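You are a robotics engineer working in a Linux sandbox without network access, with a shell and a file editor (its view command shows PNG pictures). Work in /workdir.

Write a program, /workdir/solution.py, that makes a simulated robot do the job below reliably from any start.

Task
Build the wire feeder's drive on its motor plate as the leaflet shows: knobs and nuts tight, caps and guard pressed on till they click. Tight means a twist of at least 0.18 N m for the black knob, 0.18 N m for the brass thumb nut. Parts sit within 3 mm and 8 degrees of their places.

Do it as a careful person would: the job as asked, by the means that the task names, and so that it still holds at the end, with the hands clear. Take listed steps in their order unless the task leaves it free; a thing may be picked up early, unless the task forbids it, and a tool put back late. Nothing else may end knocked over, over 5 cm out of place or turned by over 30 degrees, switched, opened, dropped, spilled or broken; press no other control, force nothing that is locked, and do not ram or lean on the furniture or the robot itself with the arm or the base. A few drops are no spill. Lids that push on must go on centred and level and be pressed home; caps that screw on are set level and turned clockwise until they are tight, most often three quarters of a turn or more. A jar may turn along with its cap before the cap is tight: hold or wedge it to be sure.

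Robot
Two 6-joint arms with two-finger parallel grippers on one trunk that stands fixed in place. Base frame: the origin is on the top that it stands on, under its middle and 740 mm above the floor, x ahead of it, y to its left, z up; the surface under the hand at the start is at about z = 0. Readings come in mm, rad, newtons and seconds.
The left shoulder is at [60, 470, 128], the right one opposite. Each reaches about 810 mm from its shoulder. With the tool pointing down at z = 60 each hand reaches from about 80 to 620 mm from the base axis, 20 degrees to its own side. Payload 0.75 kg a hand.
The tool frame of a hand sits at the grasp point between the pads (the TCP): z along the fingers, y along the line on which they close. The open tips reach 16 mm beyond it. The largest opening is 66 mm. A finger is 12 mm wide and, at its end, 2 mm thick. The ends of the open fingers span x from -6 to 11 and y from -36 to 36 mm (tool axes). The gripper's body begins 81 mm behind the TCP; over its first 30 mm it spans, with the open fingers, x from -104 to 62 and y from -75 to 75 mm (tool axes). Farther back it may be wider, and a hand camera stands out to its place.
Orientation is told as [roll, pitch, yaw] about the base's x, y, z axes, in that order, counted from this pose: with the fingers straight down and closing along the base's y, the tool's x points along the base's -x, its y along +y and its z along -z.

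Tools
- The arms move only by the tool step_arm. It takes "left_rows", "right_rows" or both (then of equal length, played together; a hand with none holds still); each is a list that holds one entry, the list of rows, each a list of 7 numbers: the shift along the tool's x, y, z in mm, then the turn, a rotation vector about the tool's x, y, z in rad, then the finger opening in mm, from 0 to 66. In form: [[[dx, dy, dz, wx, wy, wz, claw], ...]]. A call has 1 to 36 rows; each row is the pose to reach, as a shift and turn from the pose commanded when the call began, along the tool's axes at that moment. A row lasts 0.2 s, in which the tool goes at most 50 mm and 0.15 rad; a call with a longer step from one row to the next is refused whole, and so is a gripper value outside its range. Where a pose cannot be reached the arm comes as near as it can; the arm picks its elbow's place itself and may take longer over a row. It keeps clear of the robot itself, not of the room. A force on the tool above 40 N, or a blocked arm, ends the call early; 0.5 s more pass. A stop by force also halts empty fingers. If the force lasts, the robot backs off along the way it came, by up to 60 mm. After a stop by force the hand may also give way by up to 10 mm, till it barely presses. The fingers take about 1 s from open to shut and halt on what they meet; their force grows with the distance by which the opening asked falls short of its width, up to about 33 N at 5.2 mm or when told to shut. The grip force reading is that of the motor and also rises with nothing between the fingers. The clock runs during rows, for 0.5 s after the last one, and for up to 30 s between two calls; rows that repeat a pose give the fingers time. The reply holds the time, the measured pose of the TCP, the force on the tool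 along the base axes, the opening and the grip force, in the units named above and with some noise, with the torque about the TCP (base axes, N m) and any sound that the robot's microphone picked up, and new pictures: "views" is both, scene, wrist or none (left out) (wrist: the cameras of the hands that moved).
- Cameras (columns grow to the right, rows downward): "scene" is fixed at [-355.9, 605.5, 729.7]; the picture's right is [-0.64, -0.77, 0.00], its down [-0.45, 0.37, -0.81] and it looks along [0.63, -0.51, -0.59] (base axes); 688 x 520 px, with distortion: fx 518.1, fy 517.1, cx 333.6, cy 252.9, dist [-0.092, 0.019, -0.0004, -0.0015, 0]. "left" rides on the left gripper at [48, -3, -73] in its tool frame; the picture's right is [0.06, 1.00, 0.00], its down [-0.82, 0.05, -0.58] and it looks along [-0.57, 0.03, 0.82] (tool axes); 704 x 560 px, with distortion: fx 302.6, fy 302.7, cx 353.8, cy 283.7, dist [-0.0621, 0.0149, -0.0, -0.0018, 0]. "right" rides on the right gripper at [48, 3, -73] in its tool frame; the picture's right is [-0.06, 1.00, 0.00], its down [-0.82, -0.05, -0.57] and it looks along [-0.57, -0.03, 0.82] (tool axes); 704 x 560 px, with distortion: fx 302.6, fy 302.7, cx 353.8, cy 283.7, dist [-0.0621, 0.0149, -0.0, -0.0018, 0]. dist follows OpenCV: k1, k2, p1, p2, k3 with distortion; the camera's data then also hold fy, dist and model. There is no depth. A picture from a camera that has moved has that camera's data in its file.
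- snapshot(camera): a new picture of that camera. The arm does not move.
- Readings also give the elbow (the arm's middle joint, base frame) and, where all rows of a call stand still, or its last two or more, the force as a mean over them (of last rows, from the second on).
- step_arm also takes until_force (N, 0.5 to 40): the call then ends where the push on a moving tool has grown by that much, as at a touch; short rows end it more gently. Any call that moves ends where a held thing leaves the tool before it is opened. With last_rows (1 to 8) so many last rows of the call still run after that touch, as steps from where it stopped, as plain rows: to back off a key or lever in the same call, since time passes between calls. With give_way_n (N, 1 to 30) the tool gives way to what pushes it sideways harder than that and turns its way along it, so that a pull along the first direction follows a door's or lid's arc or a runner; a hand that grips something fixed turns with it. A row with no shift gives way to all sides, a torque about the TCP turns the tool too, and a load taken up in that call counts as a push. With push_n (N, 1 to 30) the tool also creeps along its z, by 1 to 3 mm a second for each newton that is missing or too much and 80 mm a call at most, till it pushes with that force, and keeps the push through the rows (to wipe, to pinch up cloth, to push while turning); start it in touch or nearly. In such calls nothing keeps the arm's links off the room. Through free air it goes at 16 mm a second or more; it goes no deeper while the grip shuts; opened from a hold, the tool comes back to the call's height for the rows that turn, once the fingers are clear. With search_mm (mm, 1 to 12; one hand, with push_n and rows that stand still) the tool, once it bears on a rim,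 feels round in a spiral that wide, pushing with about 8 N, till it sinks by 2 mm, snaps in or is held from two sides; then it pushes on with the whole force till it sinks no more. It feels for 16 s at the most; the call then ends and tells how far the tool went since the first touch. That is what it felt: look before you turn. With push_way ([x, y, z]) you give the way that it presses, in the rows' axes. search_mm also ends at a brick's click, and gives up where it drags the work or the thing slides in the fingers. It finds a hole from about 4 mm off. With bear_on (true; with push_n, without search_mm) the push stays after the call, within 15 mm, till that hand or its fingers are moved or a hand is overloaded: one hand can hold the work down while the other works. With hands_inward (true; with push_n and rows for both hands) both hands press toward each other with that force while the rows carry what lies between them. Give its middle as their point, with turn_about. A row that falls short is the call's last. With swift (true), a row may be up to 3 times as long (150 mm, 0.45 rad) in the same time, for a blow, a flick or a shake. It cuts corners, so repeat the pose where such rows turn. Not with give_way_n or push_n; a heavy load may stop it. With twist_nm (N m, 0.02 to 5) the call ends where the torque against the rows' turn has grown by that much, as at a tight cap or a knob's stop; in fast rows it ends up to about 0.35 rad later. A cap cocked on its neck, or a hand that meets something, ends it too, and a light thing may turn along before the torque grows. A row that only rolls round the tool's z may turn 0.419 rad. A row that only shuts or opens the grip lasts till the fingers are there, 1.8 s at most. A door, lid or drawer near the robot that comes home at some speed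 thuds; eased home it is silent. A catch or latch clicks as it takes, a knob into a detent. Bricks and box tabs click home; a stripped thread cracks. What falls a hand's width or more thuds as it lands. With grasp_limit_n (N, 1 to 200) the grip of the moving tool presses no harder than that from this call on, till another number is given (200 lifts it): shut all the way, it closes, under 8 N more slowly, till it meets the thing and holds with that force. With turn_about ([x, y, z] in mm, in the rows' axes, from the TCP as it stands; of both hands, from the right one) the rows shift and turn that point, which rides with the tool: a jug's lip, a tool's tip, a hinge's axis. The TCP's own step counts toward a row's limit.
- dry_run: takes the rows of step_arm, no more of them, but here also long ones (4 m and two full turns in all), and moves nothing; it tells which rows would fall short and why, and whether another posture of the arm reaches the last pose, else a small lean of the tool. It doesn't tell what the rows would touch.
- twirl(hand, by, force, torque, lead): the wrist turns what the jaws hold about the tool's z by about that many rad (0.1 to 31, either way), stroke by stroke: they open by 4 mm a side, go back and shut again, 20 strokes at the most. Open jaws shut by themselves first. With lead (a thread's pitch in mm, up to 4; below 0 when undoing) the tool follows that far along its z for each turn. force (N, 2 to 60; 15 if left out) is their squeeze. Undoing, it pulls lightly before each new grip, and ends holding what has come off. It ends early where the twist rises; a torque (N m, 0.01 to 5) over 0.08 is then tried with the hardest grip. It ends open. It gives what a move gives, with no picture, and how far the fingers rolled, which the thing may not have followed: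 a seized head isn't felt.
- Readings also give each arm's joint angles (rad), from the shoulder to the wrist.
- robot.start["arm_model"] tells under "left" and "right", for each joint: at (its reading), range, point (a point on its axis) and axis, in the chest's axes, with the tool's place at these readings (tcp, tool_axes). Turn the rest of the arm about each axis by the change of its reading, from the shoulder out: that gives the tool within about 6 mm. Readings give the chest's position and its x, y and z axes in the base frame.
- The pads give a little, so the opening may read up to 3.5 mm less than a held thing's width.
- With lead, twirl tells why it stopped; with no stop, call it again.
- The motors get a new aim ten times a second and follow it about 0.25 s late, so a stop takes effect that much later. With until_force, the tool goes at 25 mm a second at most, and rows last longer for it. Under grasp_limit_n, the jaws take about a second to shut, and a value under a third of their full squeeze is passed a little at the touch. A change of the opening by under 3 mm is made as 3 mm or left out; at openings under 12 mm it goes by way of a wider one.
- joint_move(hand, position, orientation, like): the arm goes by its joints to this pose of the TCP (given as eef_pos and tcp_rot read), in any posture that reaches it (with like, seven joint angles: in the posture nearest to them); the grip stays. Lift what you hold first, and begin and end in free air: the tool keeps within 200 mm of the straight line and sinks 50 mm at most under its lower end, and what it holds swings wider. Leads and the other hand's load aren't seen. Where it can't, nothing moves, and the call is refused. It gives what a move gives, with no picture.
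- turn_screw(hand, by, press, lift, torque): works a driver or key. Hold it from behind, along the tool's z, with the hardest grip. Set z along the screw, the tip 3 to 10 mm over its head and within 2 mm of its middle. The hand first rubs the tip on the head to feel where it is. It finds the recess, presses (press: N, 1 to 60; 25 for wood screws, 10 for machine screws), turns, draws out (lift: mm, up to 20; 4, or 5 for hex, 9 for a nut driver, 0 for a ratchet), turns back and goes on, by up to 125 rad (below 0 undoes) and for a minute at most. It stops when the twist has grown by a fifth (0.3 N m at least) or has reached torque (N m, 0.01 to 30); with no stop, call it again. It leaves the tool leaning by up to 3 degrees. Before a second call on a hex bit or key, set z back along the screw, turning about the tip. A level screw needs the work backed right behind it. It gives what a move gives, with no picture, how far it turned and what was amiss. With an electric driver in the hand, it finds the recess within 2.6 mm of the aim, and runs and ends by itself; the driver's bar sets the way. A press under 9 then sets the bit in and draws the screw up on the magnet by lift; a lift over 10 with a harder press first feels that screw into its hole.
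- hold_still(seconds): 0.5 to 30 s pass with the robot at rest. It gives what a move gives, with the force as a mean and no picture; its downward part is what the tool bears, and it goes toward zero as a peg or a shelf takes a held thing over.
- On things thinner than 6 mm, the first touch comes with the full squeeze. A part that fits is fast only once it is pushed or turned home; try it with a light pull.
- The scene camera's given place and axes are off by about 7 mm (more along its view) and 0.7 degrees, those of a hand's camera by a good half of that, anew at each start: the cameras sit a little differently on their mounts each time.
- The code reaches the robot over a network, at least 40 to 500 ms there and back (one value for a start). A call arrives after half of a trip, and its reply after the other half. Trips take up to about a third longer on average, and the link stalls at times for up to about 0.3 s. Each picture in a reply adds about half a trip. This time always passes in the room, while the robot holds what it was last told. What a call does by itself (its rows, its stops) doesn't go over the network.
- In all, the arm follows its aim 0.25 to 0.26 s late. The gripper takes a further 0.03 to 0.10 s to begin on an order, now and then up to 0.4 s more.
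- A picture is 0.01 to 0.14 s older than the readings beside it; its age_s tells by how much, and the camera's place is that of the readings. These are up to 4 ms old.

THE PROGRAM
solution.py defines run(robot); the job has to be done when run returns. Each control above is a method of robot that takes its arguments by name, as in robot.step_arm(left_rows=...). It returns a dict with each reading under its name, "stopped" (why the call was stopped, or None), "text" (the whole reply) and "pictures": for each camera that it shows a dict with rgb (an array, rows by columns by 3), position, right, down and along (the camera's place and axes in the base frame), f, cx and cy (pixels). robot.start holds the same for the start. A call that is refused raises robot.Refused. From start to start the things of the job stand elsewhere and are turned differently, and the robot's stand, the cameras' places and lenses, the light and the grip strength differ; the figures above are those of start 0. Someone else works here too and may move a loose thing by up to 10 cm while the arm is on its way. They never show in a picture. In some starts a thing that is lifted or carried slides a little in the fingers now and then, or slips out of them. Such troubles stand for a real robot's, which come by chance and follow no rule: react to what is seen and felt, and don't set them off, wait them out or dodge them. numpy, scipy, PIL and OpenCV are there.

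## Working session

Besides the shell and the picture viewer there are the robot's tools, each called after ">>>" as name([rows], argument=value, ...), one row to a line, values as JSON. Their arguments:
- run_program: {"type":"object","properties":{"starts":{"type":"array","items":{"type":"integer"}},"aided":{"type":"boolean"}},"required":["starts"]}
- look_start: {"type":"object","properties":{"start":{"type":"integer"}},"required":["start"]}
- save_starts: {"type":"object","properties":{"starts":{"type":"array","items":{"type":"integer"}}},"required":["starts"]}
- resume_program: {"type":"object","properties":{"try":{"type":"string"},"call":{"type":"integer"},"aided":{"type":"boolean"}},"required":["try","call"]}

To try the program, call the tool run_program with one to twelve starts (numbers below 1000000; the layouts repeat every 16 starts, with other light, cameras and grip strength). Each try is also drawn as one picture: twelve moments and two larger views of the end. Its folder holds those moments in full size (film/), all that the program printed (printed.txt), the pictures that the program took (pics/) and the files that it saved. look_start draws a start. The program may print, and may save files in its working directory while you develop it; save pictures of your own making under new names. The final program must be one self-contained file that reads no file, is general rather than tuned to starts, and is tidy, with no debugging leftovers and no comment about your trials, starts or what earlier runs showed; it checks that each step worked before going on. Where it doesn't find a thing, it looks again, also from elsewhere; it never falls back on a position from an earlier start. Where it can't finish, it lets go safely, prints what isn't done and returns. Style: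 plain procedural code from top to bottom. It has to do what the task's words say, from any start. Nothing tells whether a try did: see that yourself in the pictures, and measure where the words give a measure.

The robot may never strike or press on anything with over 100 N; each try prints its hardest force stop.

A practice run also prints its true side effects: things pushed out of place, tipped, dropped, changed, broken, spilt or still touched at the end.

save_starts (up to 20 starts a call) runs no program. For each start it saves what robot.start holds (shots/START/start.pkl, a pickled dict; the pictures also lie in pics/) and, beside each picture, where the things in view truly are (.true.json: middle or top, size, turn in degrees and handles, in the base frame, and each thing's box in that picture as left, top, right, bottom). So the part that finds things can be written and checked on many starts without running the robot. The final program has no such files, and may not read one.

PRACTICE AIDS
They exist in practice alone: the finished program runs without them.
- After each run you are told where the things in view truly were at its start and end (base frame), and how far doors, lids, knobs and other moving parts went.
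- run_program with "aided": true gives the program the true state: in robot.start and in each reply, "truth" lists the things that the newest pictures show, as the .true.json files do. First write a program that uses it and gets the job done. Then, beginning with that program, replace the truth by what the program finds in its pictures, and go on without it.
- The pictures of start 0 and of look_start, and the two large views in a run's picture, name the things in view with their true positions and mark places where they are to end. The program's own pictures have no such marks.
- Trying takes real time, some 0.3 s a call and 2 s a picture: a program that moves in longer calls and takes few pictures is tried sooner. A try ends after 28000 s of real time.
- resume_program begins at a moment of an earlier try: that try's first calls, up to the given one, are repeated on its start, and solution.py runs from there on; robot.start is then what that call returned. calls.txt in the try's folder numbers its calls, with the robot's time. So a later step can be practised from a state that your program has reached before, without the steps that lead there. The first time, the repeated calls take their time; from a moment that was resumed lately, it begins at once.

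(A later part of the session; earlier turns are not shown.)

```bash
cd /workdir && ls && cat build.sh resume.sh && wc -l src/*.py dev/*.py
```

```text
build.sh
dev
pics
resume.sh
runs
shots
solution.py
src
start0
#!/bin/bash
# usage: build.sh [dev [main.py]]
cd /workdir
if [ "$1" = dev ]; then
  if [ -n "$2" ]; then cat $(ls src/[0-8]*.py) $2 dev/harness.py > solution.py; else cat src/[0-9]*.py dev/harness.py > solution.py; fi
else cat src/[0-9]*.py | grep -v '# dev$' > solution.py; fi
python3 -m py_compile solution.py && rm -rf __pycache__
#!/bin/bash
# usage: resume.sh RUN CALL main.py : embeds the last dumped state at or before CALL
cd /workdir && python3 - "$@" <<'PY'
import sys,glob,pickle,base64,zlib
run,call,main=sys.argv[1:4]
LOG,N=pickle.load(open(glob.glob(f'runs/*{run}*')[-1]+'/log.pkl','rb'))
off=([a[1] for n,a,k in N if a[0]=='offset'] or [0])[0]
S=[(n-1+off,a[1]) for n,a,k in N if a[0]=='state']
print('states at',[n for n,_ in S])
n,state=[s for s in S if s[0]<=int(call)][-1]
open('dev/_main.py','w').write(open(main).read()+'\nimport base64, pickle, zlib\nSTATE = pickle.loads(zlib.decompress(base64.b64decode(%r)))\nOFFSET = %d\n'%(base64.b64encode(zlib.compress(pickle.dumps(state))),n))
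print('resume at call',n)
PY
./build.sh dev dev/_main.py
   175 src/10_geometry.py
    68 src/20_shapes.py
    85 src/22_parts.py
   156 src/30_edges.py
   188 src/40_arm.py
    70 src/45_colours.py
   146 src/50_calibrate.py
   177 src/55_find.py
    80 src/60_handle.py
    91 src/65_pick.py
   102 src/70_seat.py
    91 src/75_plan.py
    13 dev/_main.py
    48 dev/cal0.py
    30 dev/cal1.py
    38 dev/colstat.py
    40 dev/core.py
    14 dev/crops.py
    18 dev/crops2.py
    16 dev/data.py
    18 dev/det.py
    16 dev/fing.py
    15 dev/fing2.py
    48 dev/fing3.py
    16 dev/fitplate.py
    52 dev/harness.py
    71 dev/lib0.py
    27 dev/lib1.py
    32 dev/main1.py
    22 dev/main2.py
    37 dev/main3.py
     9 dev/main4.py
    77 dev/main5.py
    14 dev/mont.py
    13 dev/ortho.py
    54 dev/pshapes.py
    35 dev/pshapes2.py
    20 dev/recal.py
     5 dev/show.py
     6 dev/t.py
    18 dev/tuneparts.py
    11 dev/tuneplate.py
  2262 total
```

```bash
cd /workdir && cat src/0*.py src/10_geometry.py src/20_shapes.py src/22_parts.py
```

```text
import cv2
import numpy as np
from scipy.optimize import least_squares
from scipy.spatial import ConvexHull
from scipy.spatial.transform import Rotation


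# ---------------------------------------------------------------- poses (4 x 4, mm)

def turn(vector):
    return Rotation.from_rotvec(np.asarray(vector, float)).as_matrix()


def turn_of(matrix):
    return Rotation.from_matrix(matrix[:3, :3]).as_rotvec()


def pose(shift=(0, 0, 0), rotation=(0, 0, 0)):
    """A pose from a shift and a rotation vector or matrix."""
    result = np.eye(4)
    result[:3, :3] = turn(rotation) if np.ndim(rotation) == 1 else rotation
    result[:3, 3] = shift
    return result


def flat(x, y, z=0.0, yaw=0.0):
    return pose((x, y, z), (0, 0, yaw))


def inverse(frame):
    return pose(-frame[:3, :3].T @ frame[:3, 3], frame[:3, :3].T)


def carry(frame, points):
    return np.asarray(points, float) @ frame[:3, :3].T + frame[:3, 3]


def twist_of(frame):
    return np.r_[frame[:3, 3], turn_of(frame)]


def unit(vectors):
    vectors = np.asarray(vectors, float)
    return vectors / np.maximum(np.linalg.norm(vectors, axis=-1, keepdims=True), 1e-9)


def yaw_of(frame):
    return np.arctan2(frame[1, 0] - frame[0, 1], frame[0, 0] + frame[1, 1])


def tilt_of(frame):
    return np.arccos(np.clip(frame[2, 2], -1, 1))


def wrap(angle, period=2 * np.pi):
    return (angle + period / 2) % period - period / 2


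# ---------------------------------------------------------------- shapes made of convex solids

def circle(radius, z, x=0.0, y=0.0, corners=32):
    angles = np.arange(corners) * 2 * np.pi / corners
    return np.c_[x + radius * np.cos(angles), y + radius * np.sin(angles), np.full(corners, float(z))]


def lathe(*profile, x=0.0, y=0.0, corners=32):
    """The corners of an upright round solid with this profile of (radius, z)."""
    return np.vstack([circle(radius, z, x, y, corners) for radius, z in profile])


def spout(z, *profile, corners=12):
    """The corners of a round solid that lies along x at height z; profile is of (radius, x)."""
    return lathe(*profile, corners=corners)[:, [2, 0, 1]] + (0, 0, z)


def block(xs, ys, zs):
    return np.array([(x, y, z) for x in xs for y in ys for z in zs], float)


def along_lines(starts, ends, spacing):
    """Evenly spread points on the lines, their directions, and the line that each lies on."""
    counts = np.maximum(1, np.round(np.linalg.norm(ends - starts, axis=1) / spacing)).astype(int)
    line = np.repeat(np.arange(len(counts)), counts)
    share = np.concatenate([(np.arange(count) + 0.5) / count for count in counts])
    return starts[line] + (ends - starts)[line] * share[:, None], unit(ends - starts)[line], line


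def make_shape(solids, marks=(), hidden=(), spacing=1.5):
    """solids: convex point sets; marks: closed outlines on upper faces; hidden: solids that only block the view."""
    bodies, edges = [], []
    for number, corners in enumerate([*solids, *hidden]):
        hull = ConvexHull(corners)
        middle = (corners.min(0) + corners.max(0)) / 2
        bodies.append(dict(planes=np.unique(hull.equations.round(5), axis=0), corners=corners[hull.vertices],
                           middle=middle, radius=np.linalg.norm(corners - middle, axis=1).max()))
        if number >= len(solids):
            continue
        face, side = np.nonzero(hull.neighbors > np.arange(len(hull.neighbors))[:, None])
        first, second = hull.equations[face, :3], hull.equations[hull.neighbors[face, side], :3]
        real = (first * second).sum(1) < 0.9999
        ends = [corners[hull.simplices[face, (side + k) % 3]][real] for k in (1, 2)]
        points, tangents, line = along_lines(*ends, spacing)
        edges.append((points, tangents, first[real][line], second[real][line], np.zeros(len(line), bool)))
    for mark in marks:
        points, tangents, line = along_lines(mark, np.roll(mark, 1, 0), spacing)
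        up = np.tile((0.0, 0.0, 1.0), (len(line), 1))
        edges.append((points, tangents, up, up, np.ones(len(line), bool)))
    return gather_shape(edges, bodies)


def gather_shape(edges, bodies):
    corners = np.vstack([body["corners"] for body in bodies])
    return dict(zip(("points", "tangents", "first", "second", "painted"), map(np.concatenate, zip(*edges))),
                bodies=bodies, corners=corners, radius=np.linalg.norm(corners, axis=1).max())


def join_shapes(things):
    """One shape made of these (shape, pose)."""
    edges, bodies = [], []
    for shape, place in things:
        turned = [shape[name] @ place[:3, :3].T for name in ("tangents", "first", "second")]
        edges.append((carry(place, shape["points"]), *turned, shape["painted"]))
        bodies += [dict(body, planes=body["planes"] @ inverse(place), corners=carry(place, body["corners"]),
                        middle=carry(place, body["middle"])) for body in shape["bodies"]]
    return gather_shape(edges, bodies)


def gap_to(shape, points, enough):
    """About how near the points come to the shape; below 0 one is inside."""
    points = points[(points ** 2).sum(1) < (shape["radius"] + max(enough, 0)) ** 2]
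    for body in shape["bodies"] if len(points) else ():
        near = points[((points - body["middle"]) ** 2).sum(1) < (body["radius"] + max(enough, 0)) ** 2]
        if len(near):
            enough = min(enough, (near @ body["planes"][:, :3].T + body["planes"][:, 3]).max(1).min())
    return enough


def clearance(movers, things, enough):
    """The least gap between two lists of (shape, pose), or enough if it is wider."""
    for shape, place in movers:
        for other, spot in things:
            if np.linalg.norm(place[:3, 3] - spot[:3, 3]) < shape["radius"] + other["radius"] + enough:
                relative = inverse(spot) @ place
                enough = gap_to(other, carry(relative, shape["points"]), enough)
                enough = gap_to(shape, carry(inverse(relative), other["points"][::3]), enough)
    return enough


def crosses(shape, origins, ways, near, far, margin=0.0):
    """Which of the lines origin + s * way, near < s < far, pass through the shape, grown by margin."""
    hit = np.zeros(len(origins), bool)
    for body in shape["bodies"]:
        offsets = body["middle"] - origins
        gaps = (offsets ** 2).sum(1) - (offsets * ways).sum(1) ** 2
        index = np.nonzero(~hit & (gaps < (body["radius"] + abs(margin)) ** 2))[0]
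        if len(index) == 0:
            continue
        normals = body["planes"][:, :3].T
        slope = ways[index] @ normals + 1e-9
        reach = (margin - body["planes"][:, 3] - origins[index] @ normals) / slope
        enter = np.maximum(np.where(slope < 0, reach, -1e9).max(1), near)
        leave = np.minimum(np.where(slope > 0, reach, 1e9).min(1), np.broadcast_to(far, len(hit))[index])
        hit[index] = enter < leave
    return hit


def blocked(points, blockers):
    """Which points (camera frame) are hidden by the blockers: (shape, pose in the camera frame, margin)."""
    hidden = np.zeros(len(points), bool)
    for shape, place, margin in blockers:
        back = inverse(place)
        local = carry(back, points)
        ways = back[:3, 3] - local
        hidden |= crosses(shape, local, unit(ways), 0.3, np.linalg.norm(ways, axis=1), margin)
    return hidden


# ---------------------------------------------------------------- the plate, the parts and the hand

PLATE_HEIGHT = 50.0
GEAR_POST, PINION_POST, ARM_POST = (-10.7, 32.1), (-29.8, 0.0), (42.05, 74.1)
STOP_PIN, GUARD_PIN, POCKET = (42.2, 26.5), (-36.0, 60.0), (7.95, 71.85)


def slab(half_x, half_y, radius, z):
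    """The outline of a rectangle with round corners."""
    angles = np.radians(np.arange(0, 91, 15))
    corner = np.c_[half_x - radius * (1 - np.cos(angles)), half_y - radius * (1 - np.sin(angles))]
    outline = np.vstack([corner, (corner * (-1, 1))[::-1], -corner, (corner * (1, -1))[::-1]])
    return np.c_[outline, np.full(len(outline), float(z))]


def post(place, side, height, radius, tip):
    return lathe((radius, 0), (radius, height - 2.5), (tip, height), x=place[0], y=side * place[1], corners=16)


def plate_shape():
    """Origin in the middle of the top face, x toward the motor."""
    solids = [np.vstack([slab(60.9, 98.9, 9.4, 0), slab(62, 100, 10.5, -1.1), slab(62, 100, 10.5, -8)]),
              post(PINION_POST, 1, 19.3, 4, 2.85)]
    for side in (1, -1):
        solids += [post(ARM_POST, side, 35.2, 4, 2.85), post(GEAR_POST, side, 33.3, 4, 2.85),
                   post(STOP_PIN, side, 8.3, 3, 1.5), post(GUARD_PIN, side, 12.4, 2.95, 1.7)]
        for y in (POCKET[1], 0, -POCKET[1]):
            solids += [block(side * np.array([7.25, 9.85]), (-4.4, 4.4), (0, 4.6)) + (POCKET[0], y, 0),
                       block((-3.9, 3.9), side * np.array([9.4, 12.0]), (0, 4.6)) + (POCKET[0], y, 0)]
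    arrow = np.array([(55.7, 0.15, 0), (55.7, -22.3, 0), (59.65, -22.3, 0), (54.6, -35.25, 0),
                      (49.55, -22.3, 0), (53.45, -22.3, 0), (53.45, 0.15, 0)])
    motor = spout(-24, (25, 66), (25, 140), corners=16) + (0, -8, 0)
    foot = block((-70, 70), (-110, 110), (-PLATE_HEIGHT, 4 - PLATE_HEIGHT))
    return make_shape(solids, [arrow], [motor, foot, block((-58, 66), (-92, 92), (-46, -8.5))], spacing=2.0)


def leaflet_shape():
    """A tent of card. Origin in the middle of its front edge, x away from the robot."""
    tent = np.array([(x, y, z) for x, z in ((0, 3), (149.5, 262), (192, 0)) for y in (-210, 210)], float)
    cells = [np.array([(0.5 * up - 0.3, y, 3 + 0.866 * up) for y, up in ((-half, low), (half, low), (half, high), (-half, high))])
             for half, low, high in ((202, 7, 269), (101, 7, 269), (202, 94, 182))]
    return make_shape([tent], cells, spacing=8.0)


def finger_solids():
    """The finger on the side of +y when shut: its tapering end, its knuckle and its root."""
    end = np.vstack([block((-3.2, 7.2), (0.2, 2.5), (16,)), block((18.4,), (4.1, 26.5), (-40,)),
                     block((-26.2,), (6.8, 33), (-56,))])
    knuckle = lathe((11.8, 4.6), (11.8, 26), x=14.4, y=-50.1, corners=16)[:, [0, 2, 1]]
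    return end, knuckle, block((-30, 20), (4.5, 30), (-81, -48))


def both_fingers(solids, width):
    return [(solid + (0, width / 2, 0)) * (1, side, 1) for solid in solids for side in (1, -1)]


PLATE = plate_shape()
LEAFLET = leaflet_shape()
MAST = make_shape([lathe((48, 0), (48, 32), corners=16),
                   np.vstack([circle(38, 32, corners=12), circle(38, 500, x=-100, corners=12)])], spacing=6.0)
STAND = make_shape([carry(flat(0, 0, 0, np.pi / 8), lathe((116, 0), (116, 10), corners=8)),
                    lathe((72, 10), (72, 165), corners=12), block((-200, 0), (-50, 50), (0, 70))], spacing=6.0)
LIMB = make_shape([lathe((48, -40), (48, 345), corners=8)], spacing=20.0)
FINGER = make_shape(finger_solids(), spacing=3.0)
PALM = make_shape([block((-104, 62), (-75, 75), (-81, -125)), block((30, 80), (-25, 25), (-59, -100)),
                   lathe((45, -125), (45, -230), corners=12)], spacing=8.0)


def make_kind(name, solids, colours, grip, width, marks=(), coats=(), period=0.0, closing=None, ends=((0, 0, 0),)):
    """A kind of part, with its origin under its axis.

    colours: one for each solid; coats: coloured areas on top; grip: where the fingertips' middle takes it;
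    width: its width there; period: the turn after which it looks the same (0 for round parts);
    closing: the hand's yaw at which the fingers meet its flat sides (None if any will do);
    ends: the points that have to meet the seat.
    """
    shape = make_shape(solids, marks, spacing=1.2)
    low, high = shape["corners"].min(0), shape["corners"].max(0)
    return dict(name=name, shape=shape, solids=list(zip(solids, colours)), coats=coats, grip=np.array(grip, float),
                width=width, period=period, height=high[2], middle=(low + high) / 2, half=(high - low) / 2,
                size=(high - low).max(), closing=closing, keyed=len(ends) > 1, bite=0.5 if closing is None else 2.0,
                ends=np.array(ends, float))


def wheel_kind(name, colour, radius, thickness, hub, height):
    return make_kind(name, [lathe((radius, 0), (radius, thickness)), lathe((hub, thickness), (hub, height))],
                     [colour] * 2, (0, 0, thickness + 3.5), 2 * hub, [circle(4.1, height)])


def roll_kind(name, colour, ring_colour, radius, bevel, outer, inner, bore):
    rings = [circle(size, 12) for size in (outer, inner, bore)]
    return make_kind(name, [lathe((radius - bevel, 0), (radius, bevel), (radius, 12 - bevel), (radius - bevel, 12))],
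                     [colour], (0, 0, 4.5), 2 * radius, rings, [(rings[0], ring_colour), (rings[1], colour)])


def guide_kind(name, colour, spouts, period):
    return make_kind(name, [block((-8.9, 8.9), (-6.8, 6.8), (0, 27.3)), *spouts], [colour] * (1 + len(spouts)),
                     (0, 0, 15.0), 13.6, period=period, closing=0.0, ends=((9, 0, 0), (-9, 0, 0)))


def end_guide_kind(name, colour, nozzle):
    return guide_kind(name, colour, [spout(15.7, (nozzle, 8.9), (1.6, 24.2)), spout(15.7, (4.2, -8.9), (4.2, -15.6)),
                                     spout(15.7, (6, -15.6), (6, -21.7))], 2 * np.pi)


ARM_LENGTH, ARM_SWING = 45.0, np.radians(19.8)
GEAR = wheel_kind("white gear", "white", 24.4, 9.7, 7.6, 22)
PINION = wheel_kind("brass pinion", "brass", 15.0, 9.0, 7.1, 20)
INLET = end_guide_kind("blue inlet guide", "blue", 3.4)
MIDDLE = guide_kind("black middle guide", "dark", [spout(15.3, (3.6, 8.9 * end), (1.5, 18 * end)) for end in (1, -1)], np.pi)
OUTLET = end_guide_kind("brass outlet guide", "brass", 2.6)
DRIVE_ROLL = roll_kind("yellow drive roll", "dark", "brass", 18.5, 1.9, 15.3, 11.5, 9.3)
PRESSURE_ROLL = roll_kind("silver pressure roll", "silver", "dark", 18.3, 1.5, 15.0, 11.6, 6.3)
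KNOB = make_kind("black knob", [lathe((10, 0), (10, 14.7)), lathe((13.8, 14.7), (13.8, 26.2), (12, 28), corners=8)],
                 ["dark"] * 2, (0, 0, 18.0), 25.4, period=np.pi / 4)
NUT = make_kind("brass thumb nut", [lathe((8.1, 0), (8.1, 7.3)), lathe((12.7, 7.3), (12.7, 17.4), (10.4, 18))],
                ["brass"] * 2, (0, 0, 10.0), 25.4, [circle(4.3, 18)])
CAP = make_kind("red cap", [lathe((9, 0), (9, 12.3), (5.2, 13.5), (1, 14))], ["red"], (0, 0, 4.5), 18.0)
ARM = make_kind("green pressure arm",
                [lathe((10.8, 0), (10.8, 22.8)), block((0, ARM_LENGTH), (-7.4, 7.4), (0, 8.7)),
                 lathe((12.3, 0), (12.3, 9.1), x=ARM_LENGTH), lathe((5, 9.1), (5, 22.8), x=ARM_LENGTH, corners=16),
                 lathe((2.8, 22.8), (2.8, 31), x=ARM_LENGTH, corners=12)],
                ["green"] * 3 + ["silver"] * 2, (0, 0, 11.0), 21.6, [circle(4.25, 22.8)], period=2 * np.pi,
                ends=((0, 0, 0), (ARM_LENGTH / 2, 0, 0)))
GUARD = make_kind("orange gear guard",
                  [block((-19.6, 0.1), (-60.7, 60.7), (0, 24.2)), block((0.1, 10.4), (-13.5, 13.5), (22.2, 24.2)),
                   *(lathe((6, 0), (6, 23), y=y, corners=16) for y in (60, -60)),
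                   block((-15.3, -2), (-13.5, 13.5), (24.2, 35.7))],
                  ["orange"] * 5, (-8.6, 0, 27.5), 13.3, period=2 * np.pi, closing=np.pi / 2,
                  ends=((0, 60, 0), (0, -60, 0)))
KINDS = (GEAR, PINION, INLET, MIDDLE, OUTLET, DRIVE_ROLL, KNOB, ARM, NUT, PRESSURE_ROLL, CAP, GUARD)


def seat(kind, spot, side=1, z=0.0, yaw=0.0):
    return dict(kind=kind, place=flat(spot[0], side * spot[1], z, yaw), side=side)


def leaflet_steps():
    """The parts' places on the plate, step by step. Rolls and caps ride on the arms, and their places follow them."""
    pin = np.array(ARM_POST) - ARM_LENGTH * np.array([np.sin(ARM_SWING), np.cos(ARM_SWING)])
    sides = (1, -1)
    return [[*(seat(GEAR, GEAR_POST, side) for side in sides), seat(PINION, PINION_POST)],
            [seat(MIDDLE, POCKET, 0, yaw=np.pi / 2), seat(INLET, POCKET, 1, yaw=-np.pi / 2),
             seat(OUTLET, POCKET, -1, yaw=np.pi / 2)],
            [seat(DRIVE_ROLL, GEAR_POST, side, 10.0) for side in sides],
            [seat(KNOB, GEAR_POST, side, 22.0) for side in sides],
            [seat(ARM, ARM_POST, side, yaw=-side * (np.pi / 2 + ARM_SWING)) for side in sides],
            [seat(NUT, ARM_POST, side, 23.0) for side in sides],
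            [seat(PRESSURE_ROLL, pin, side, 9.2) for side in sides],
            [seat(CAP, pin, side, 22.0) for side in sides],
            [seat(GUARD, GUARD_PIN, 0)]]cat: 'src/0*.py': No such file or directory
```

```bash
cd /workdir && cat src/30_edges.py src/40_arm.py src/45_colours.py
```

```text
# ---------------------------------------------------------------- fitting shapes to the edges in a picture

def pixels(view, points):
    """Where points of the camera frame lie in the picture."""
    depth = np.maximum(points[..., 2], 1.0)
    x, y = np.clip(points[..., 0] / depth, -2, 2), np.clip(points[..., 1] / depth, -2, 2)
    k1, k2, p1, p2, k3 = view["dist"]
    r2 = x * x + y * y
    gain = 1 + r2 * (k1 + r2 * (k2 + r2 * k3))
    return np.stack([view["f"] * (x * gain + 2 * p1 * x * y + p2 * (r2 + 2 * x * x)) + view["cx"],
                     view["fy"] * (y * gain + p1 * (r2 + 2 * y * y) + 2 * p2 * x * y) + view["cy"]], -1)


def rays(view, spots):
    """The lines of sight (camera frame, depth 1) through these pixels."""
    lens = np.array([[view["f"], 0, view["cx"]], [0, view["fy"], view["cy"]], [0, 0, 1.0]])
    plain = cv2.undistortPoints(np.asarray(spots, float).reshape(-1, 1, 2), lens, np.asarray(view["dist"], float))
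    return np.c_[plain[:, 0], np.ones(len(plain))]


def in_frame(view, spots, border=3):
    height, width = view["rgb"].shape[:2]
    return ((spots >= border) & (spots <= (width - 1 - border, height - 1 - border))).all(-1)


def sample(image, spots):
    spots = spots.astype(np.float32)
    return cv2.remap(image, spots[..., 0], spots[..., 1], cv2.INTER_LINEAR, borderMode=cv2.BORDER_REPLICATE)


def seen_edges(view, shape, place, blockers=()):
    """The shape's visible edge points, their directions, and how surely each shows as an edge."""
    eye = inverse(place)[:3, 3]
    ways = unit(eye - shape["points"])
    first, second = (ways * shape["first"]).sum(1) > 0, (ways * shape["second"]).sum(1) > 0
    sharp = shape["painted"] | ((shape["first"] * shape["second"]).sum(1) < 0.6)
    steep = np.abs((ways * shape["tangents"]).sum(1)) < 0.97
    index = np.nonzero(((first != second) | (first & second & sharp)) & steep)[0]
    seen = carry(place, shape["points"][index])
    index = index[in_frame(view, pixels(view, seen)) & (seen[:, 2] > 5)]
    index = index[~blocked(carry(place, shape["points"][index]), [(shape, place, -0.05), *blockers])]
    points, ways = shape["points"][index], ways[index]
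    outward = unit(shape["first"][index] + shape["second"][index])
    outward = unit(outward - ways * (outward * ways).sum(1, keepdims=True))
    free = (first != second)[index] & ~crosses(shape, points + 0.4 * outward, -ways, -1e3, 1e3)
    weights = np.where(free | shape["painted"][index], 1.0, np.where((first != second)[index], 0.4, 0.25))
    return points, shape["tangents"][index], weights


def edge_normals(view, points, tangents):
    spots = pixels(view, points)
    along = unit(pixels(view, points + 0.1 * tangents) - spots)
    return spots, along[:, ::-1] * (1, -1)


def edge_strength(view, spots, normals):
    """How strongly the colour changes across the normals, 0 to 1; changes along them count against it."""
    tensor = sample(view["tensor"], spots)
    nx, ny = normals[..., 0], normals[..., 1]
    across = tensor[..., 0] * nx * nx + 2 * tensor[..., 1] * nx * ny + tensor[..., 2] * ny * ny
    return np.sqrt(np.maximum(across - 2 * (tensor[..., 0] + tensor[..., 2] - across), 0))


def prepare_edges(view):
    """Adds the colour gradients' outer product to the view; dark and bright areas count alike."""
    view["gain"] = np.float32(165 / max(np.percentile(view["rgb"][:230], 70), 10))
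    image = cv2.GaussianBlur(40 * np.log(view["rgb"].astype(np.float32) * view["gain"] + 50), (0, 0), 0.8)
    across, down = (cv2.Scharr(image, cv2.CV_32F, *order, scale=1 / 32) for order in ((1, 0), (0, 1)))
    view["tensor"] = np.dstack([(across * across).sum(2), (across * down).sum(2), (down * down).sum(2)])
    view["grain"] = 0.6 + 2.0 * np.sqrt(np.percentile(view["tensor"][..., 0] + view["tensor"][..., 2], 40))


def nearest_edges(view, spots, normals, reach):
    """For each spot the distance along its normal to the likeliest edge, and how clear that edge is (0 to 1)."""
    steps = np.arange(-np.ceil(reach + 1.5), np.ceil(reach + 1.5) + 0.1, 0.5)
    strength = edge_strength(view, spots[:, None] + normals[:, None] * steps[:, None], normals[:, None])
    strength = cv2.GaussianBlur(strength.astype(np.float32), (5, 1), 1.0)
    left, middle, right = strength[:, :-2], strength[:, 1:-1], strength[:, 2:]
    clear = np.where((middle >= left) & (middle > right), middle ** 2 / (middle ** 2 + view["grain"] ** 2), 0)
    merit = clear * np.sqrt(middle) * np.exp(-(steps[1:-1] / reach) ** 2)
    pick = (np.arange(len(spots)), merit.argmax(1))
    bend = np.minimum(left[pick] - 2 * middle[pick] + right[pick], -1e-6)
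    return steps[1:-1][pick[1]] + np.clip(0.25 * (left[pick] - right[pick]) / bend, -0.3, 0.3), clear[pick]


def edge_slopes(view, place, points, normals):
    """How far the points move along their normals in the picture for a shift and a turn of the shape."""
    seen = carry(place, points)
    spots = pixels(view, seen)
    shift = np.stack([((pixels(view, seen + 0.01 * axis) - spots) * normals).sum(1) * 100 for axis in place[:3, :3].T], 1)
    return np.c_[shift, np.cross(points, shift)]


def fit_shape(view, shape, guess, doubt, reaches, blockers=(), start=None):
    """Moves the shape from its guessed pose (camera frame) onto the picture's edges.

    doubt: how far the guess may be off along and about the shape's axes; reaches: pixels searched in each round.
    Returns the pose, the share of the edges that are confirmed, and what the picture tells (inverse covariance).
    """
    place = guess if start is None else start
    trust = np.diag(1 / np.asarray(doubt, float) ** 2)
    told = np.zeros((6, 6))
    for reach in reaches:
        points, tangents, weights = seen_edges(view, shape, place, blockers)
        if len(points) < 12:
            return place, 0.0, told
        spots, normals = edge_normals(view, carry(place, points), tangents @ place[:3, :3].T)
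        offsets, clear = nearest_edges(view, spots, normals, reach)
        slopes = edge_slopes(view, place, points, normals)
        back, step = twist_of(inverse(place) @ guess), np.zeros(6)
        for softness in np.array([1.0, 0.5, 0.3, 0.25]) * reach + 0.25:
            agree = clear / (1 + ((offsets - slopes @ step) / softness) ** 2) ** 2
            pull = slopes.T * weights * agree / (1 + 0.15 * reach ** 2)
            told = pull @ slopes
            step = np.linalg.solve(told + trust, pull @ offsets + trust @ back)
        place = place @ pose(step[:3], step[3:])
    agree = clear * np.exp(-((offsets - slopes @ step) / 1.3) ** 2)
    return place, (weights * agree).sum() / weights.sum(), told


def edge_maps(view, blur):
    """For eight directions, how clear an edge runs near each pixel."""
    if ("maps", blur) not in view:
        tensor = view["tensor"]
        maps = []
        for angle in np.arange(8) * np.pi / 8:
            nx, ny = np.float32(np.cos(angle)), np.float32(np.sin(angle))
            across = tensor[..., 0] * nx * nx + 2 * tensor[..., 1] * nx * ny + tensor[..., 2] * ny * ny
            power = np.maximum(across - 2 * (tensor[..., 0] + tensor[..., 2] - across), 0)
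            maps.append(cv2.GaussianBlur(power / (power + np.float32(2 * view["grain"] ** 2)), (0, 0), blur))
        view["maps", blur] = np.array(maps)
    return view["maps", blur]


def lattice(x, y, z, step):
    """All shifts in such steps that go no farther than x, y and z."""
    axes = [step * np.arange(-int(span / step), int(span / step) + 1) for span in (x, y, z)]
    return np.stack(np.meshgrid(*axes), -1).reshape(-1, 3)


def shift_shape(view, shape, place, shifts, blockers=(), blur=1.5):
    """The pose, moved by the shift (shape's axes) that lays the shape best on the edges, and how well (0 to 1)."""
    points, tangents, weights = seen_edges(view, shape, place, blockers)
    if len(points) < 12:
        return place, 0.0
    every = slice(None, None, 1 + len(points) // 200)
    points, weights = carry(place, points[every]), weights[every]
    normals = edge_normals(view, points, tangents[every] @ place[:3, :3].T)[1]
    directions = np.round(np.arctan2(normals[:, 1], normals[:, 0]) * 8 / np.pi).astype(int) % 8
    spots = np.round(pixels(view, points + (shifts @ place[:3, :3].T)[:, None])).astype(int)
    maps = edge_maps(view, blur)
    votes = maps[directions, spots[..., 1] % maps.shape[1], spots[..., 0] % maps.shape[2]] * in_frame(view, spots)
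    votes = votes @ weights / weights.sum()
    return place @ pose(shifts[votes.argmax()]), votes.max()


# ---------------------------------------------------------------- the arms

UPPER_ARM, FOREARM, WRIST = 305.9, 300.0, 200.0
LOWEST_JOINTS = np.array([-2.95, -1.55, 0.25, -2.9, 0.05, -2.95])
HIGHEST_JOINTS = np.array([2.95, 1.37, 2.82, 2.9, 2.14, 2.95])
DOWN = pose(rotation=np.diag([-1.0, 1.0, -1.0]))
MIRROR = np.diag([1.0, -1.0, 1.0, 1.0])
OPEN = 66.0

# How far each flaw of an arm may go: joint zeros, sag, lean of the base, link lengths, the camera's seat.
FLAW_DOUBT = np.r_[[0.045] * 6, [0.015] * 3, [0.012] * 2, [2.0] * 2, [3.5] * 3, [0.006] * 3]
NO_FLAWS = np.zeros(len(FLAW_DOUBT))
# A fine move ends along this joint direction, so that friction always holds the joints on the same side.
RUN_IN = np.array([0.010, -0.012, -0.018, -0.016, 0.020, 0.020])


def new_hand(robot, name):
    hand = dict(robot=robot, name=name, side=1 if name == "left" else -1, reading=robot.start,
                claw=OPEN, flaws=NO_FLAWS, held=None)
    hand["shoulder"] = np.array([60.0, 470.0 * hand["side"], 128.0])
    hand["mount"] = inverse(read_tool(hand)) @ given_camera(robot.start["pictures"][name])
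    return hand


def read(hand, name):
    return hand["reading"][hand["name"] + "_" + name]


def read_tool(hand):
    return pose(read(hand, "eef_pos"), Rotation.from_euler("xyz", read(hand, "tcp_rot")).as_matrix()) @ DOWN


def given_camera(picture):
    left, _, right = np.linalg.svd(np.array([picture["right"], picture["down"], picture["along"]], float).T)
    return pose(picture["position"], left @ right)


def hinge(axis, angle, length=0.0):
    """A turn about y (axis 1) or z (axis 2), followed by a step along the new z."""
    c, s = np.cos(angle), np.sin(angle)
    if axis == 1:
        return np.array([[c, 0, s, s * length], [0, 1, 0, 0], [-s, 0, c, c * length], [0, 0, 0, 1]])
    return np.array([[c, -s, 0, 0], [s, c, 0, 0], [0, 0, 1, length], [0, 0, 0, 1]])


def tool_at(hand, joints, flaws=NO_FLAWS):
    """The tool's pose at these joint angles; with no flaws, the pose that the robot reads."""
    upper, fore, wrist = np.sin(np.cumsum(joints[[1, 2, 4]]))
    angles = joints + flaws[:6]
    angles[[1, 2, 4]] += flaws[6:9] * (0.75 * upper + 0.45 * fore + 0.1 * wrist - 0.8, fore + 0.25 * wrist - 1, wrist)
    return (pose(hand["shoulder"], (*flaws[9:11], 0)) @ hinge(2, angles[0]) @ hinge(1, angles[1], UPPER_ARM + flaws[11])
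            @ hinge(1, angles[2], FOREARM + flaws[12]) @ hinge(2, angles[3]) @ hinge(1, angles[4])
            @ hinge(2, angles[5], WRIST))


def plain_joints(hand, tool):
    x, y, z = tool[:3, 3] - WRIST * tool[:3, 2] - hand["shoulder"]
    bend = np.arccos(np.clip((x * x + y * y + z * z - UPPER_ARM ** 2 - FOREARM ** 2) / (2 * UPPER_ARM * FOREARM), -1, 1))
    lean = np.arctan2(np.hypot(x, y), z) - np.arctan2(FOREARM * np.sin(bend), UPPER_ARM + FOREARM * np.cos(bend))
    waist = np.arctan2(y, x)
    rest = (hinge(2, waist) @ hinge(1, lean + bend))[:3, :3].T @ tool[:3, :3]
    return np.array([waist, lean, bend, np.arctan2(rest[1, 2], rest[0, 2]), np.arccos(np.clip(rest[2, 2], -1, 1)),
                     np.arctan2(rest[2, 1], -rest[2, 0])])


def joints_now(hand):
    return plain_joints(hand, read_tool(hand))


def joints_for(hand, tool):
    """The joint readings at which the tool truly has this pose."""
    wanted = joints = plain_joints(hand, tool)
    for _ in range(3):
        joints = wrap(joints + wrap(wanted - plain_joints(hand, tool_at(hand, joints, hand["flaws"]))))
    return joints


def tool_now(hand):
    return tool_at(hand, joints_now(hand), hand["flaws"])


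def camera_seat(hand, flaws):
    """The camera's pose in the tool's frame."""
    return pose(flaws[13:16]) @ hand["mount"] @ pose(rotation=flaws[16:19])


def joint_room(hand, tool):
    """How far (rad) the joints stay from their ends at this pose; below 0 it is out of reach."""
    joints = joints_for(hand, tool)
    return min((joints - LOWEST_JOINTS).min(), (HIGHEST_JOINTS - joints).min())


def upright(x, y, z, yaw=0.0, pitch=0.0, roll=0.0):
    """A tool pose with the fingers down; a pitch below 0 points them ahead."""
    return flat(x, y, z, yaw) @ pose(rotation=(0, pitch, 0)) @ pose(rotation=(roll, 0, 0)) @ DOWN


def raised(frame, height):
    return pose((0, 0, height)) @ frame


def play(hand, path, rest=0, **options):
    """Runs the tool through these read poses, and waits for so many rows at the last."""
    back = inverse(read_tool(hand))
    rows = [[*map(float, twist_of(back @ place)), float(hand["claw"])] for place in [*path, *path[-1:] * rest]]
    hand["reading"] = hand["robot"].step_arm(**{hand["name"] + "_rows": [rows]}, **options)
    return hand["reading"]


def arc(hand, start, goal, speed):
    """Read poses from one set of joint angles to another; the tool swings round the shoulder and eases in and out."""
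    ends = [hinge(2, -joints[0]) @ pose(-hand["shoulder"]) @ tool_at(hand, joints * (1, 1, 1, 1, 1, 0))
            for joints in (start, goal)]
    change, swing = turn_of(inverse(ends[0]) @ ends[1]), goal - start
    length = np.linalg.norm(ends[1][:3, 3] - ends[0][:3, 3]) + abs(swing[0]) * max(abs(end[0, 3]) for end in ends)
    angle = np.linalg.norm(change) + abs(swing[0] - swing[5]) + 0.5 * abs(swing[0])
    count = int(np.ceil(1.3 * max(length / speed, angle / 0.135, 0.5)))
    even = np.arange(1, count + 1) / count
    return [pose(hand["shoulder"]) @ hinge(2, start[0] + share * swing[0])
            @ pose((1 - share) * ends[0][:3, 3] + share * ends[1][:3, 3], ends[0][:3, :3] @ turn(share * change))
            @ hinge(2, start[5] + share * swing[5]) for share in even - 0.045 * np.sin(2 * np.pi * even)]


def go(hand, tool, speed=45.0, rest=0, **options):
    """Brings the tool to about this true pose. Returns False if something stopped it."""
    goal = np.clip(joints_for(hand, tool), LOWEST_JOINTS - 0.05, HIGHEST_JOINTS + 0.05)
    while len(path := arc(hand, joints_now(hand), goal, speed)) > 22:
        if play(hand, path[:min(20, len(path) // 2)])["stopped"]:
            return False
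    return not play(hand, path, rest, **options)["stopped"]


def settle(hand, tool, within=0.6, tries=5):
    """Brings the tool to this true pose, from a little above, against the joints' friction."""
    goal = joints_for(hand, tool)
    if np.linalg.norm(tool_now(hand)[:3, 3] - tool[:3, 3]) > 20:
        if not go(hand, tool_at(hand, goal + RUN_IN, hand["flaws"])):
            return False
    for _ in range(tries):
        path = [tool_at(hand, goal + share * RUN_IN) for share in (1, 1, 0.8, 0.6, 0.45, 0.3, 0.2, 0.1, 0, 0)]
        if play(hand, path)["stopped"]:
            return False
        miss = tool_now(hand)[:3, 3] - tool[:3, 3]
        if np.hypot(*miss[:2]) < within and abs(miss[2]) < 2.5 * within:
            break
    return True


def set_claw(hand, width, **options):
    hand["claw"] = float(np.clip(width, 0, OPEN))
    play(hand, [read_tool(hand)], **options)
    return read(hand, "width")


def finger_places(tool, width):
    return [tool @ flip @ pose((0, width / 2, 0)) for flip in (np.eye(4), MIRROR)]


def look(hand):
    """A picture from the hand's camera, with the readings that belong to it."""
    return view_of(hand, play(hand, [read_tool(hand)], views="wrist")["pictures"][hand["name"]])


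def view_of(hand, picture):
    view = dict(picture, hand=hand, joints=joints_now(hand), width=read(hand, "width"))
    prepare_edges(view)
    return view


def camera_of(view, flaws=None):
    hand = view["hand"]
    flaws = hand["flaws"] if flaws is None else flaws
    return tool_at(hand, view["joints"], flaws) @ camera_seat(hand, flaws)


def fingers_in(view, margin=0.7):
    """The fingers, as blockers of the view."""
    tool = inverse(camera_seat(view["hand"], view["hand"]["flaws"]))
    return [(FINGER, place, margin) for place in finger_places(tool, view["width"])]


def aiming(hand, target, distance, attitude, row=130):
    """The tool pose, turned as attitude, from which the camera sees the target that far off and in that row."""
    seat = camera_seat(hand, hand["flaws"])
    spot = carry(seat, distance * unit((0, (row - 280) / 300, 1)))
    return pose(np.asarray(target, float) - attitude[:3, :3] @ spot, attitude[:3, :3])


# ---------------------------------------------------------------- colours

# Each colour is a set of boxes in lightness, coolness and purpleness, all counted from the table's colour.
COLOURS = {
    "white": [((-0.25, 9), (0.055, 0.35), (-0.15, 0.15))],
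    "silver": [((-0.55, 9), (0.055, 0.35), (-0.15, 0.2)), ((0.2, 9), (-0.1, 0.35), (-0.15, 0.2))],
    "dark": [((-9, -0.5), (-0.25, 0.4), (-0.14, 0.25)), ((-9, -0.12), (0.055, 0.4), (-0.12, 0.25))],
    "brass": [((-9, 9), (-9, -0.1), (-9, -0.05)), ((0.25, 9), (-9, 0.25), (-9, 0.15))],
    "red": [((-9, 9), (-9, -0.2), (0.42, 9))],
    "orange": [((-9, 9), (-9, -0.4), (-0.03, 0.42))],
    "blue": [((-9, 9), (0.42, 9), (-0.1, 9))],
    "green": [((-9, 9), (0.02, 0.6), (-9, -0.15))],
}


def hidden_pixels(view, blockers, step=4):
    """A mask of the pixels that these blockers cover."""
    height, width = view["rgb"].shape[:2]
    grid = np.stack(np.meshgrid(np.arange(step / 2, width, step), np.arange(step / 2, height, step)), -1)
    mask = blocked(3000 * rays(view, grid), blockers).reshape(grid.shape[:2]).astype(np.uint8)
    return cv2.resize(255 * mask, (width, height)) > 60


def tints(view, free):
    """Lightness, redness and blueness of each pixel (logarithms), counted from the table's colour at that place."""
    image = np.log(cv2.GaussianBlur(view["rgb"].astype(np.float32) * view["gain"], (0, 0), 0.8) + 12)
    tint = np.dstack([image.mean(2), image[..., 0] - image[..., 1], image[..., 2] - image[..., 1]])
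    height, width = free.shape
    y, x = np.mgrid[-1:1:height * 1j, -1:1:width * 1j].astype(np.float32)
    terms = np.dstack([np.ones_like(x), x, y, x * x, x * y, y * y])
    values, places = tint[::5, ::5][free[::5, ::5]], terms[::5, ::5][free[::5, ::5]]
    warm = (values[:, 2] < -0.08) & (values[:, 1] > 0) & (values[:, 0] > 4.3)
    fitted = np.zeros((6, 3))
    fitted[0] = np.median(values[warm] if warm.sum() > 100 else values, 0)
    for limit in (2.0, 1.5, 1.0, 1.0):
        alike = (np.abs(values - places @ fitted) < limit * np.array([0.15, 0.035, 0.045])).all(1)
        fitted += np.linalg.solve(places[alike].T @ places[alike] + 3 * np.eye(6),
                                  places[alike].T @ (values - places @ fitted)[alike])
    return tint - terms @ fitted.astype(np.float32)


def colour_shares(view, free):
    """For each colour a map of how well the pixels agree with it, 0 to 1."""
    light, red, blue = np.moveaxis(tints(view, free), 2, 0)
    channels = ((light, 0.2), (blue - red, 0.05), (blue + red, 0.06))
    shares = {}
    for colour, boxes in COLOURS.items():
        depths = [np.min([np.minimum(values - low, high - values) / softness
                          for (values, softness), (low, high) in zip(channels, box)], 0) for box in boxes]
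        shares[colour] = np.clip(0.5 + np.max(depths, 0), 0, 1) * free
    return dict(shares, any=np.max(list(shares.values()), 0))


def patches(mask, least):
    """The pixels (column, row) of each connected patch of at least that size, largest first."""
    count, labels, stats, _ = cv2.connectedComponentsWithStats(mask.astype(np.uint8))
    found = []
    for label in sorted(range(1, count), key=lambda label: -stats[label, 4]):
        left, top, width, height, size = stats[label]
        if size >= least:
            found.append(np.argwhere(labels[top:top + height, left:left + width] == label)[:, ::-1] + (left, top))
    return found


def on_level(view, camera, spots, height):
    """Where the lines of sight through these pixels meet the level of that height."""
    ways = rays(view, spots) @ camera[:3, :3].T
    return camera[:3, 3] + ways * ((height - camera[2, 3]) / np.minimum(ways[:, 2:], -0.05))
```

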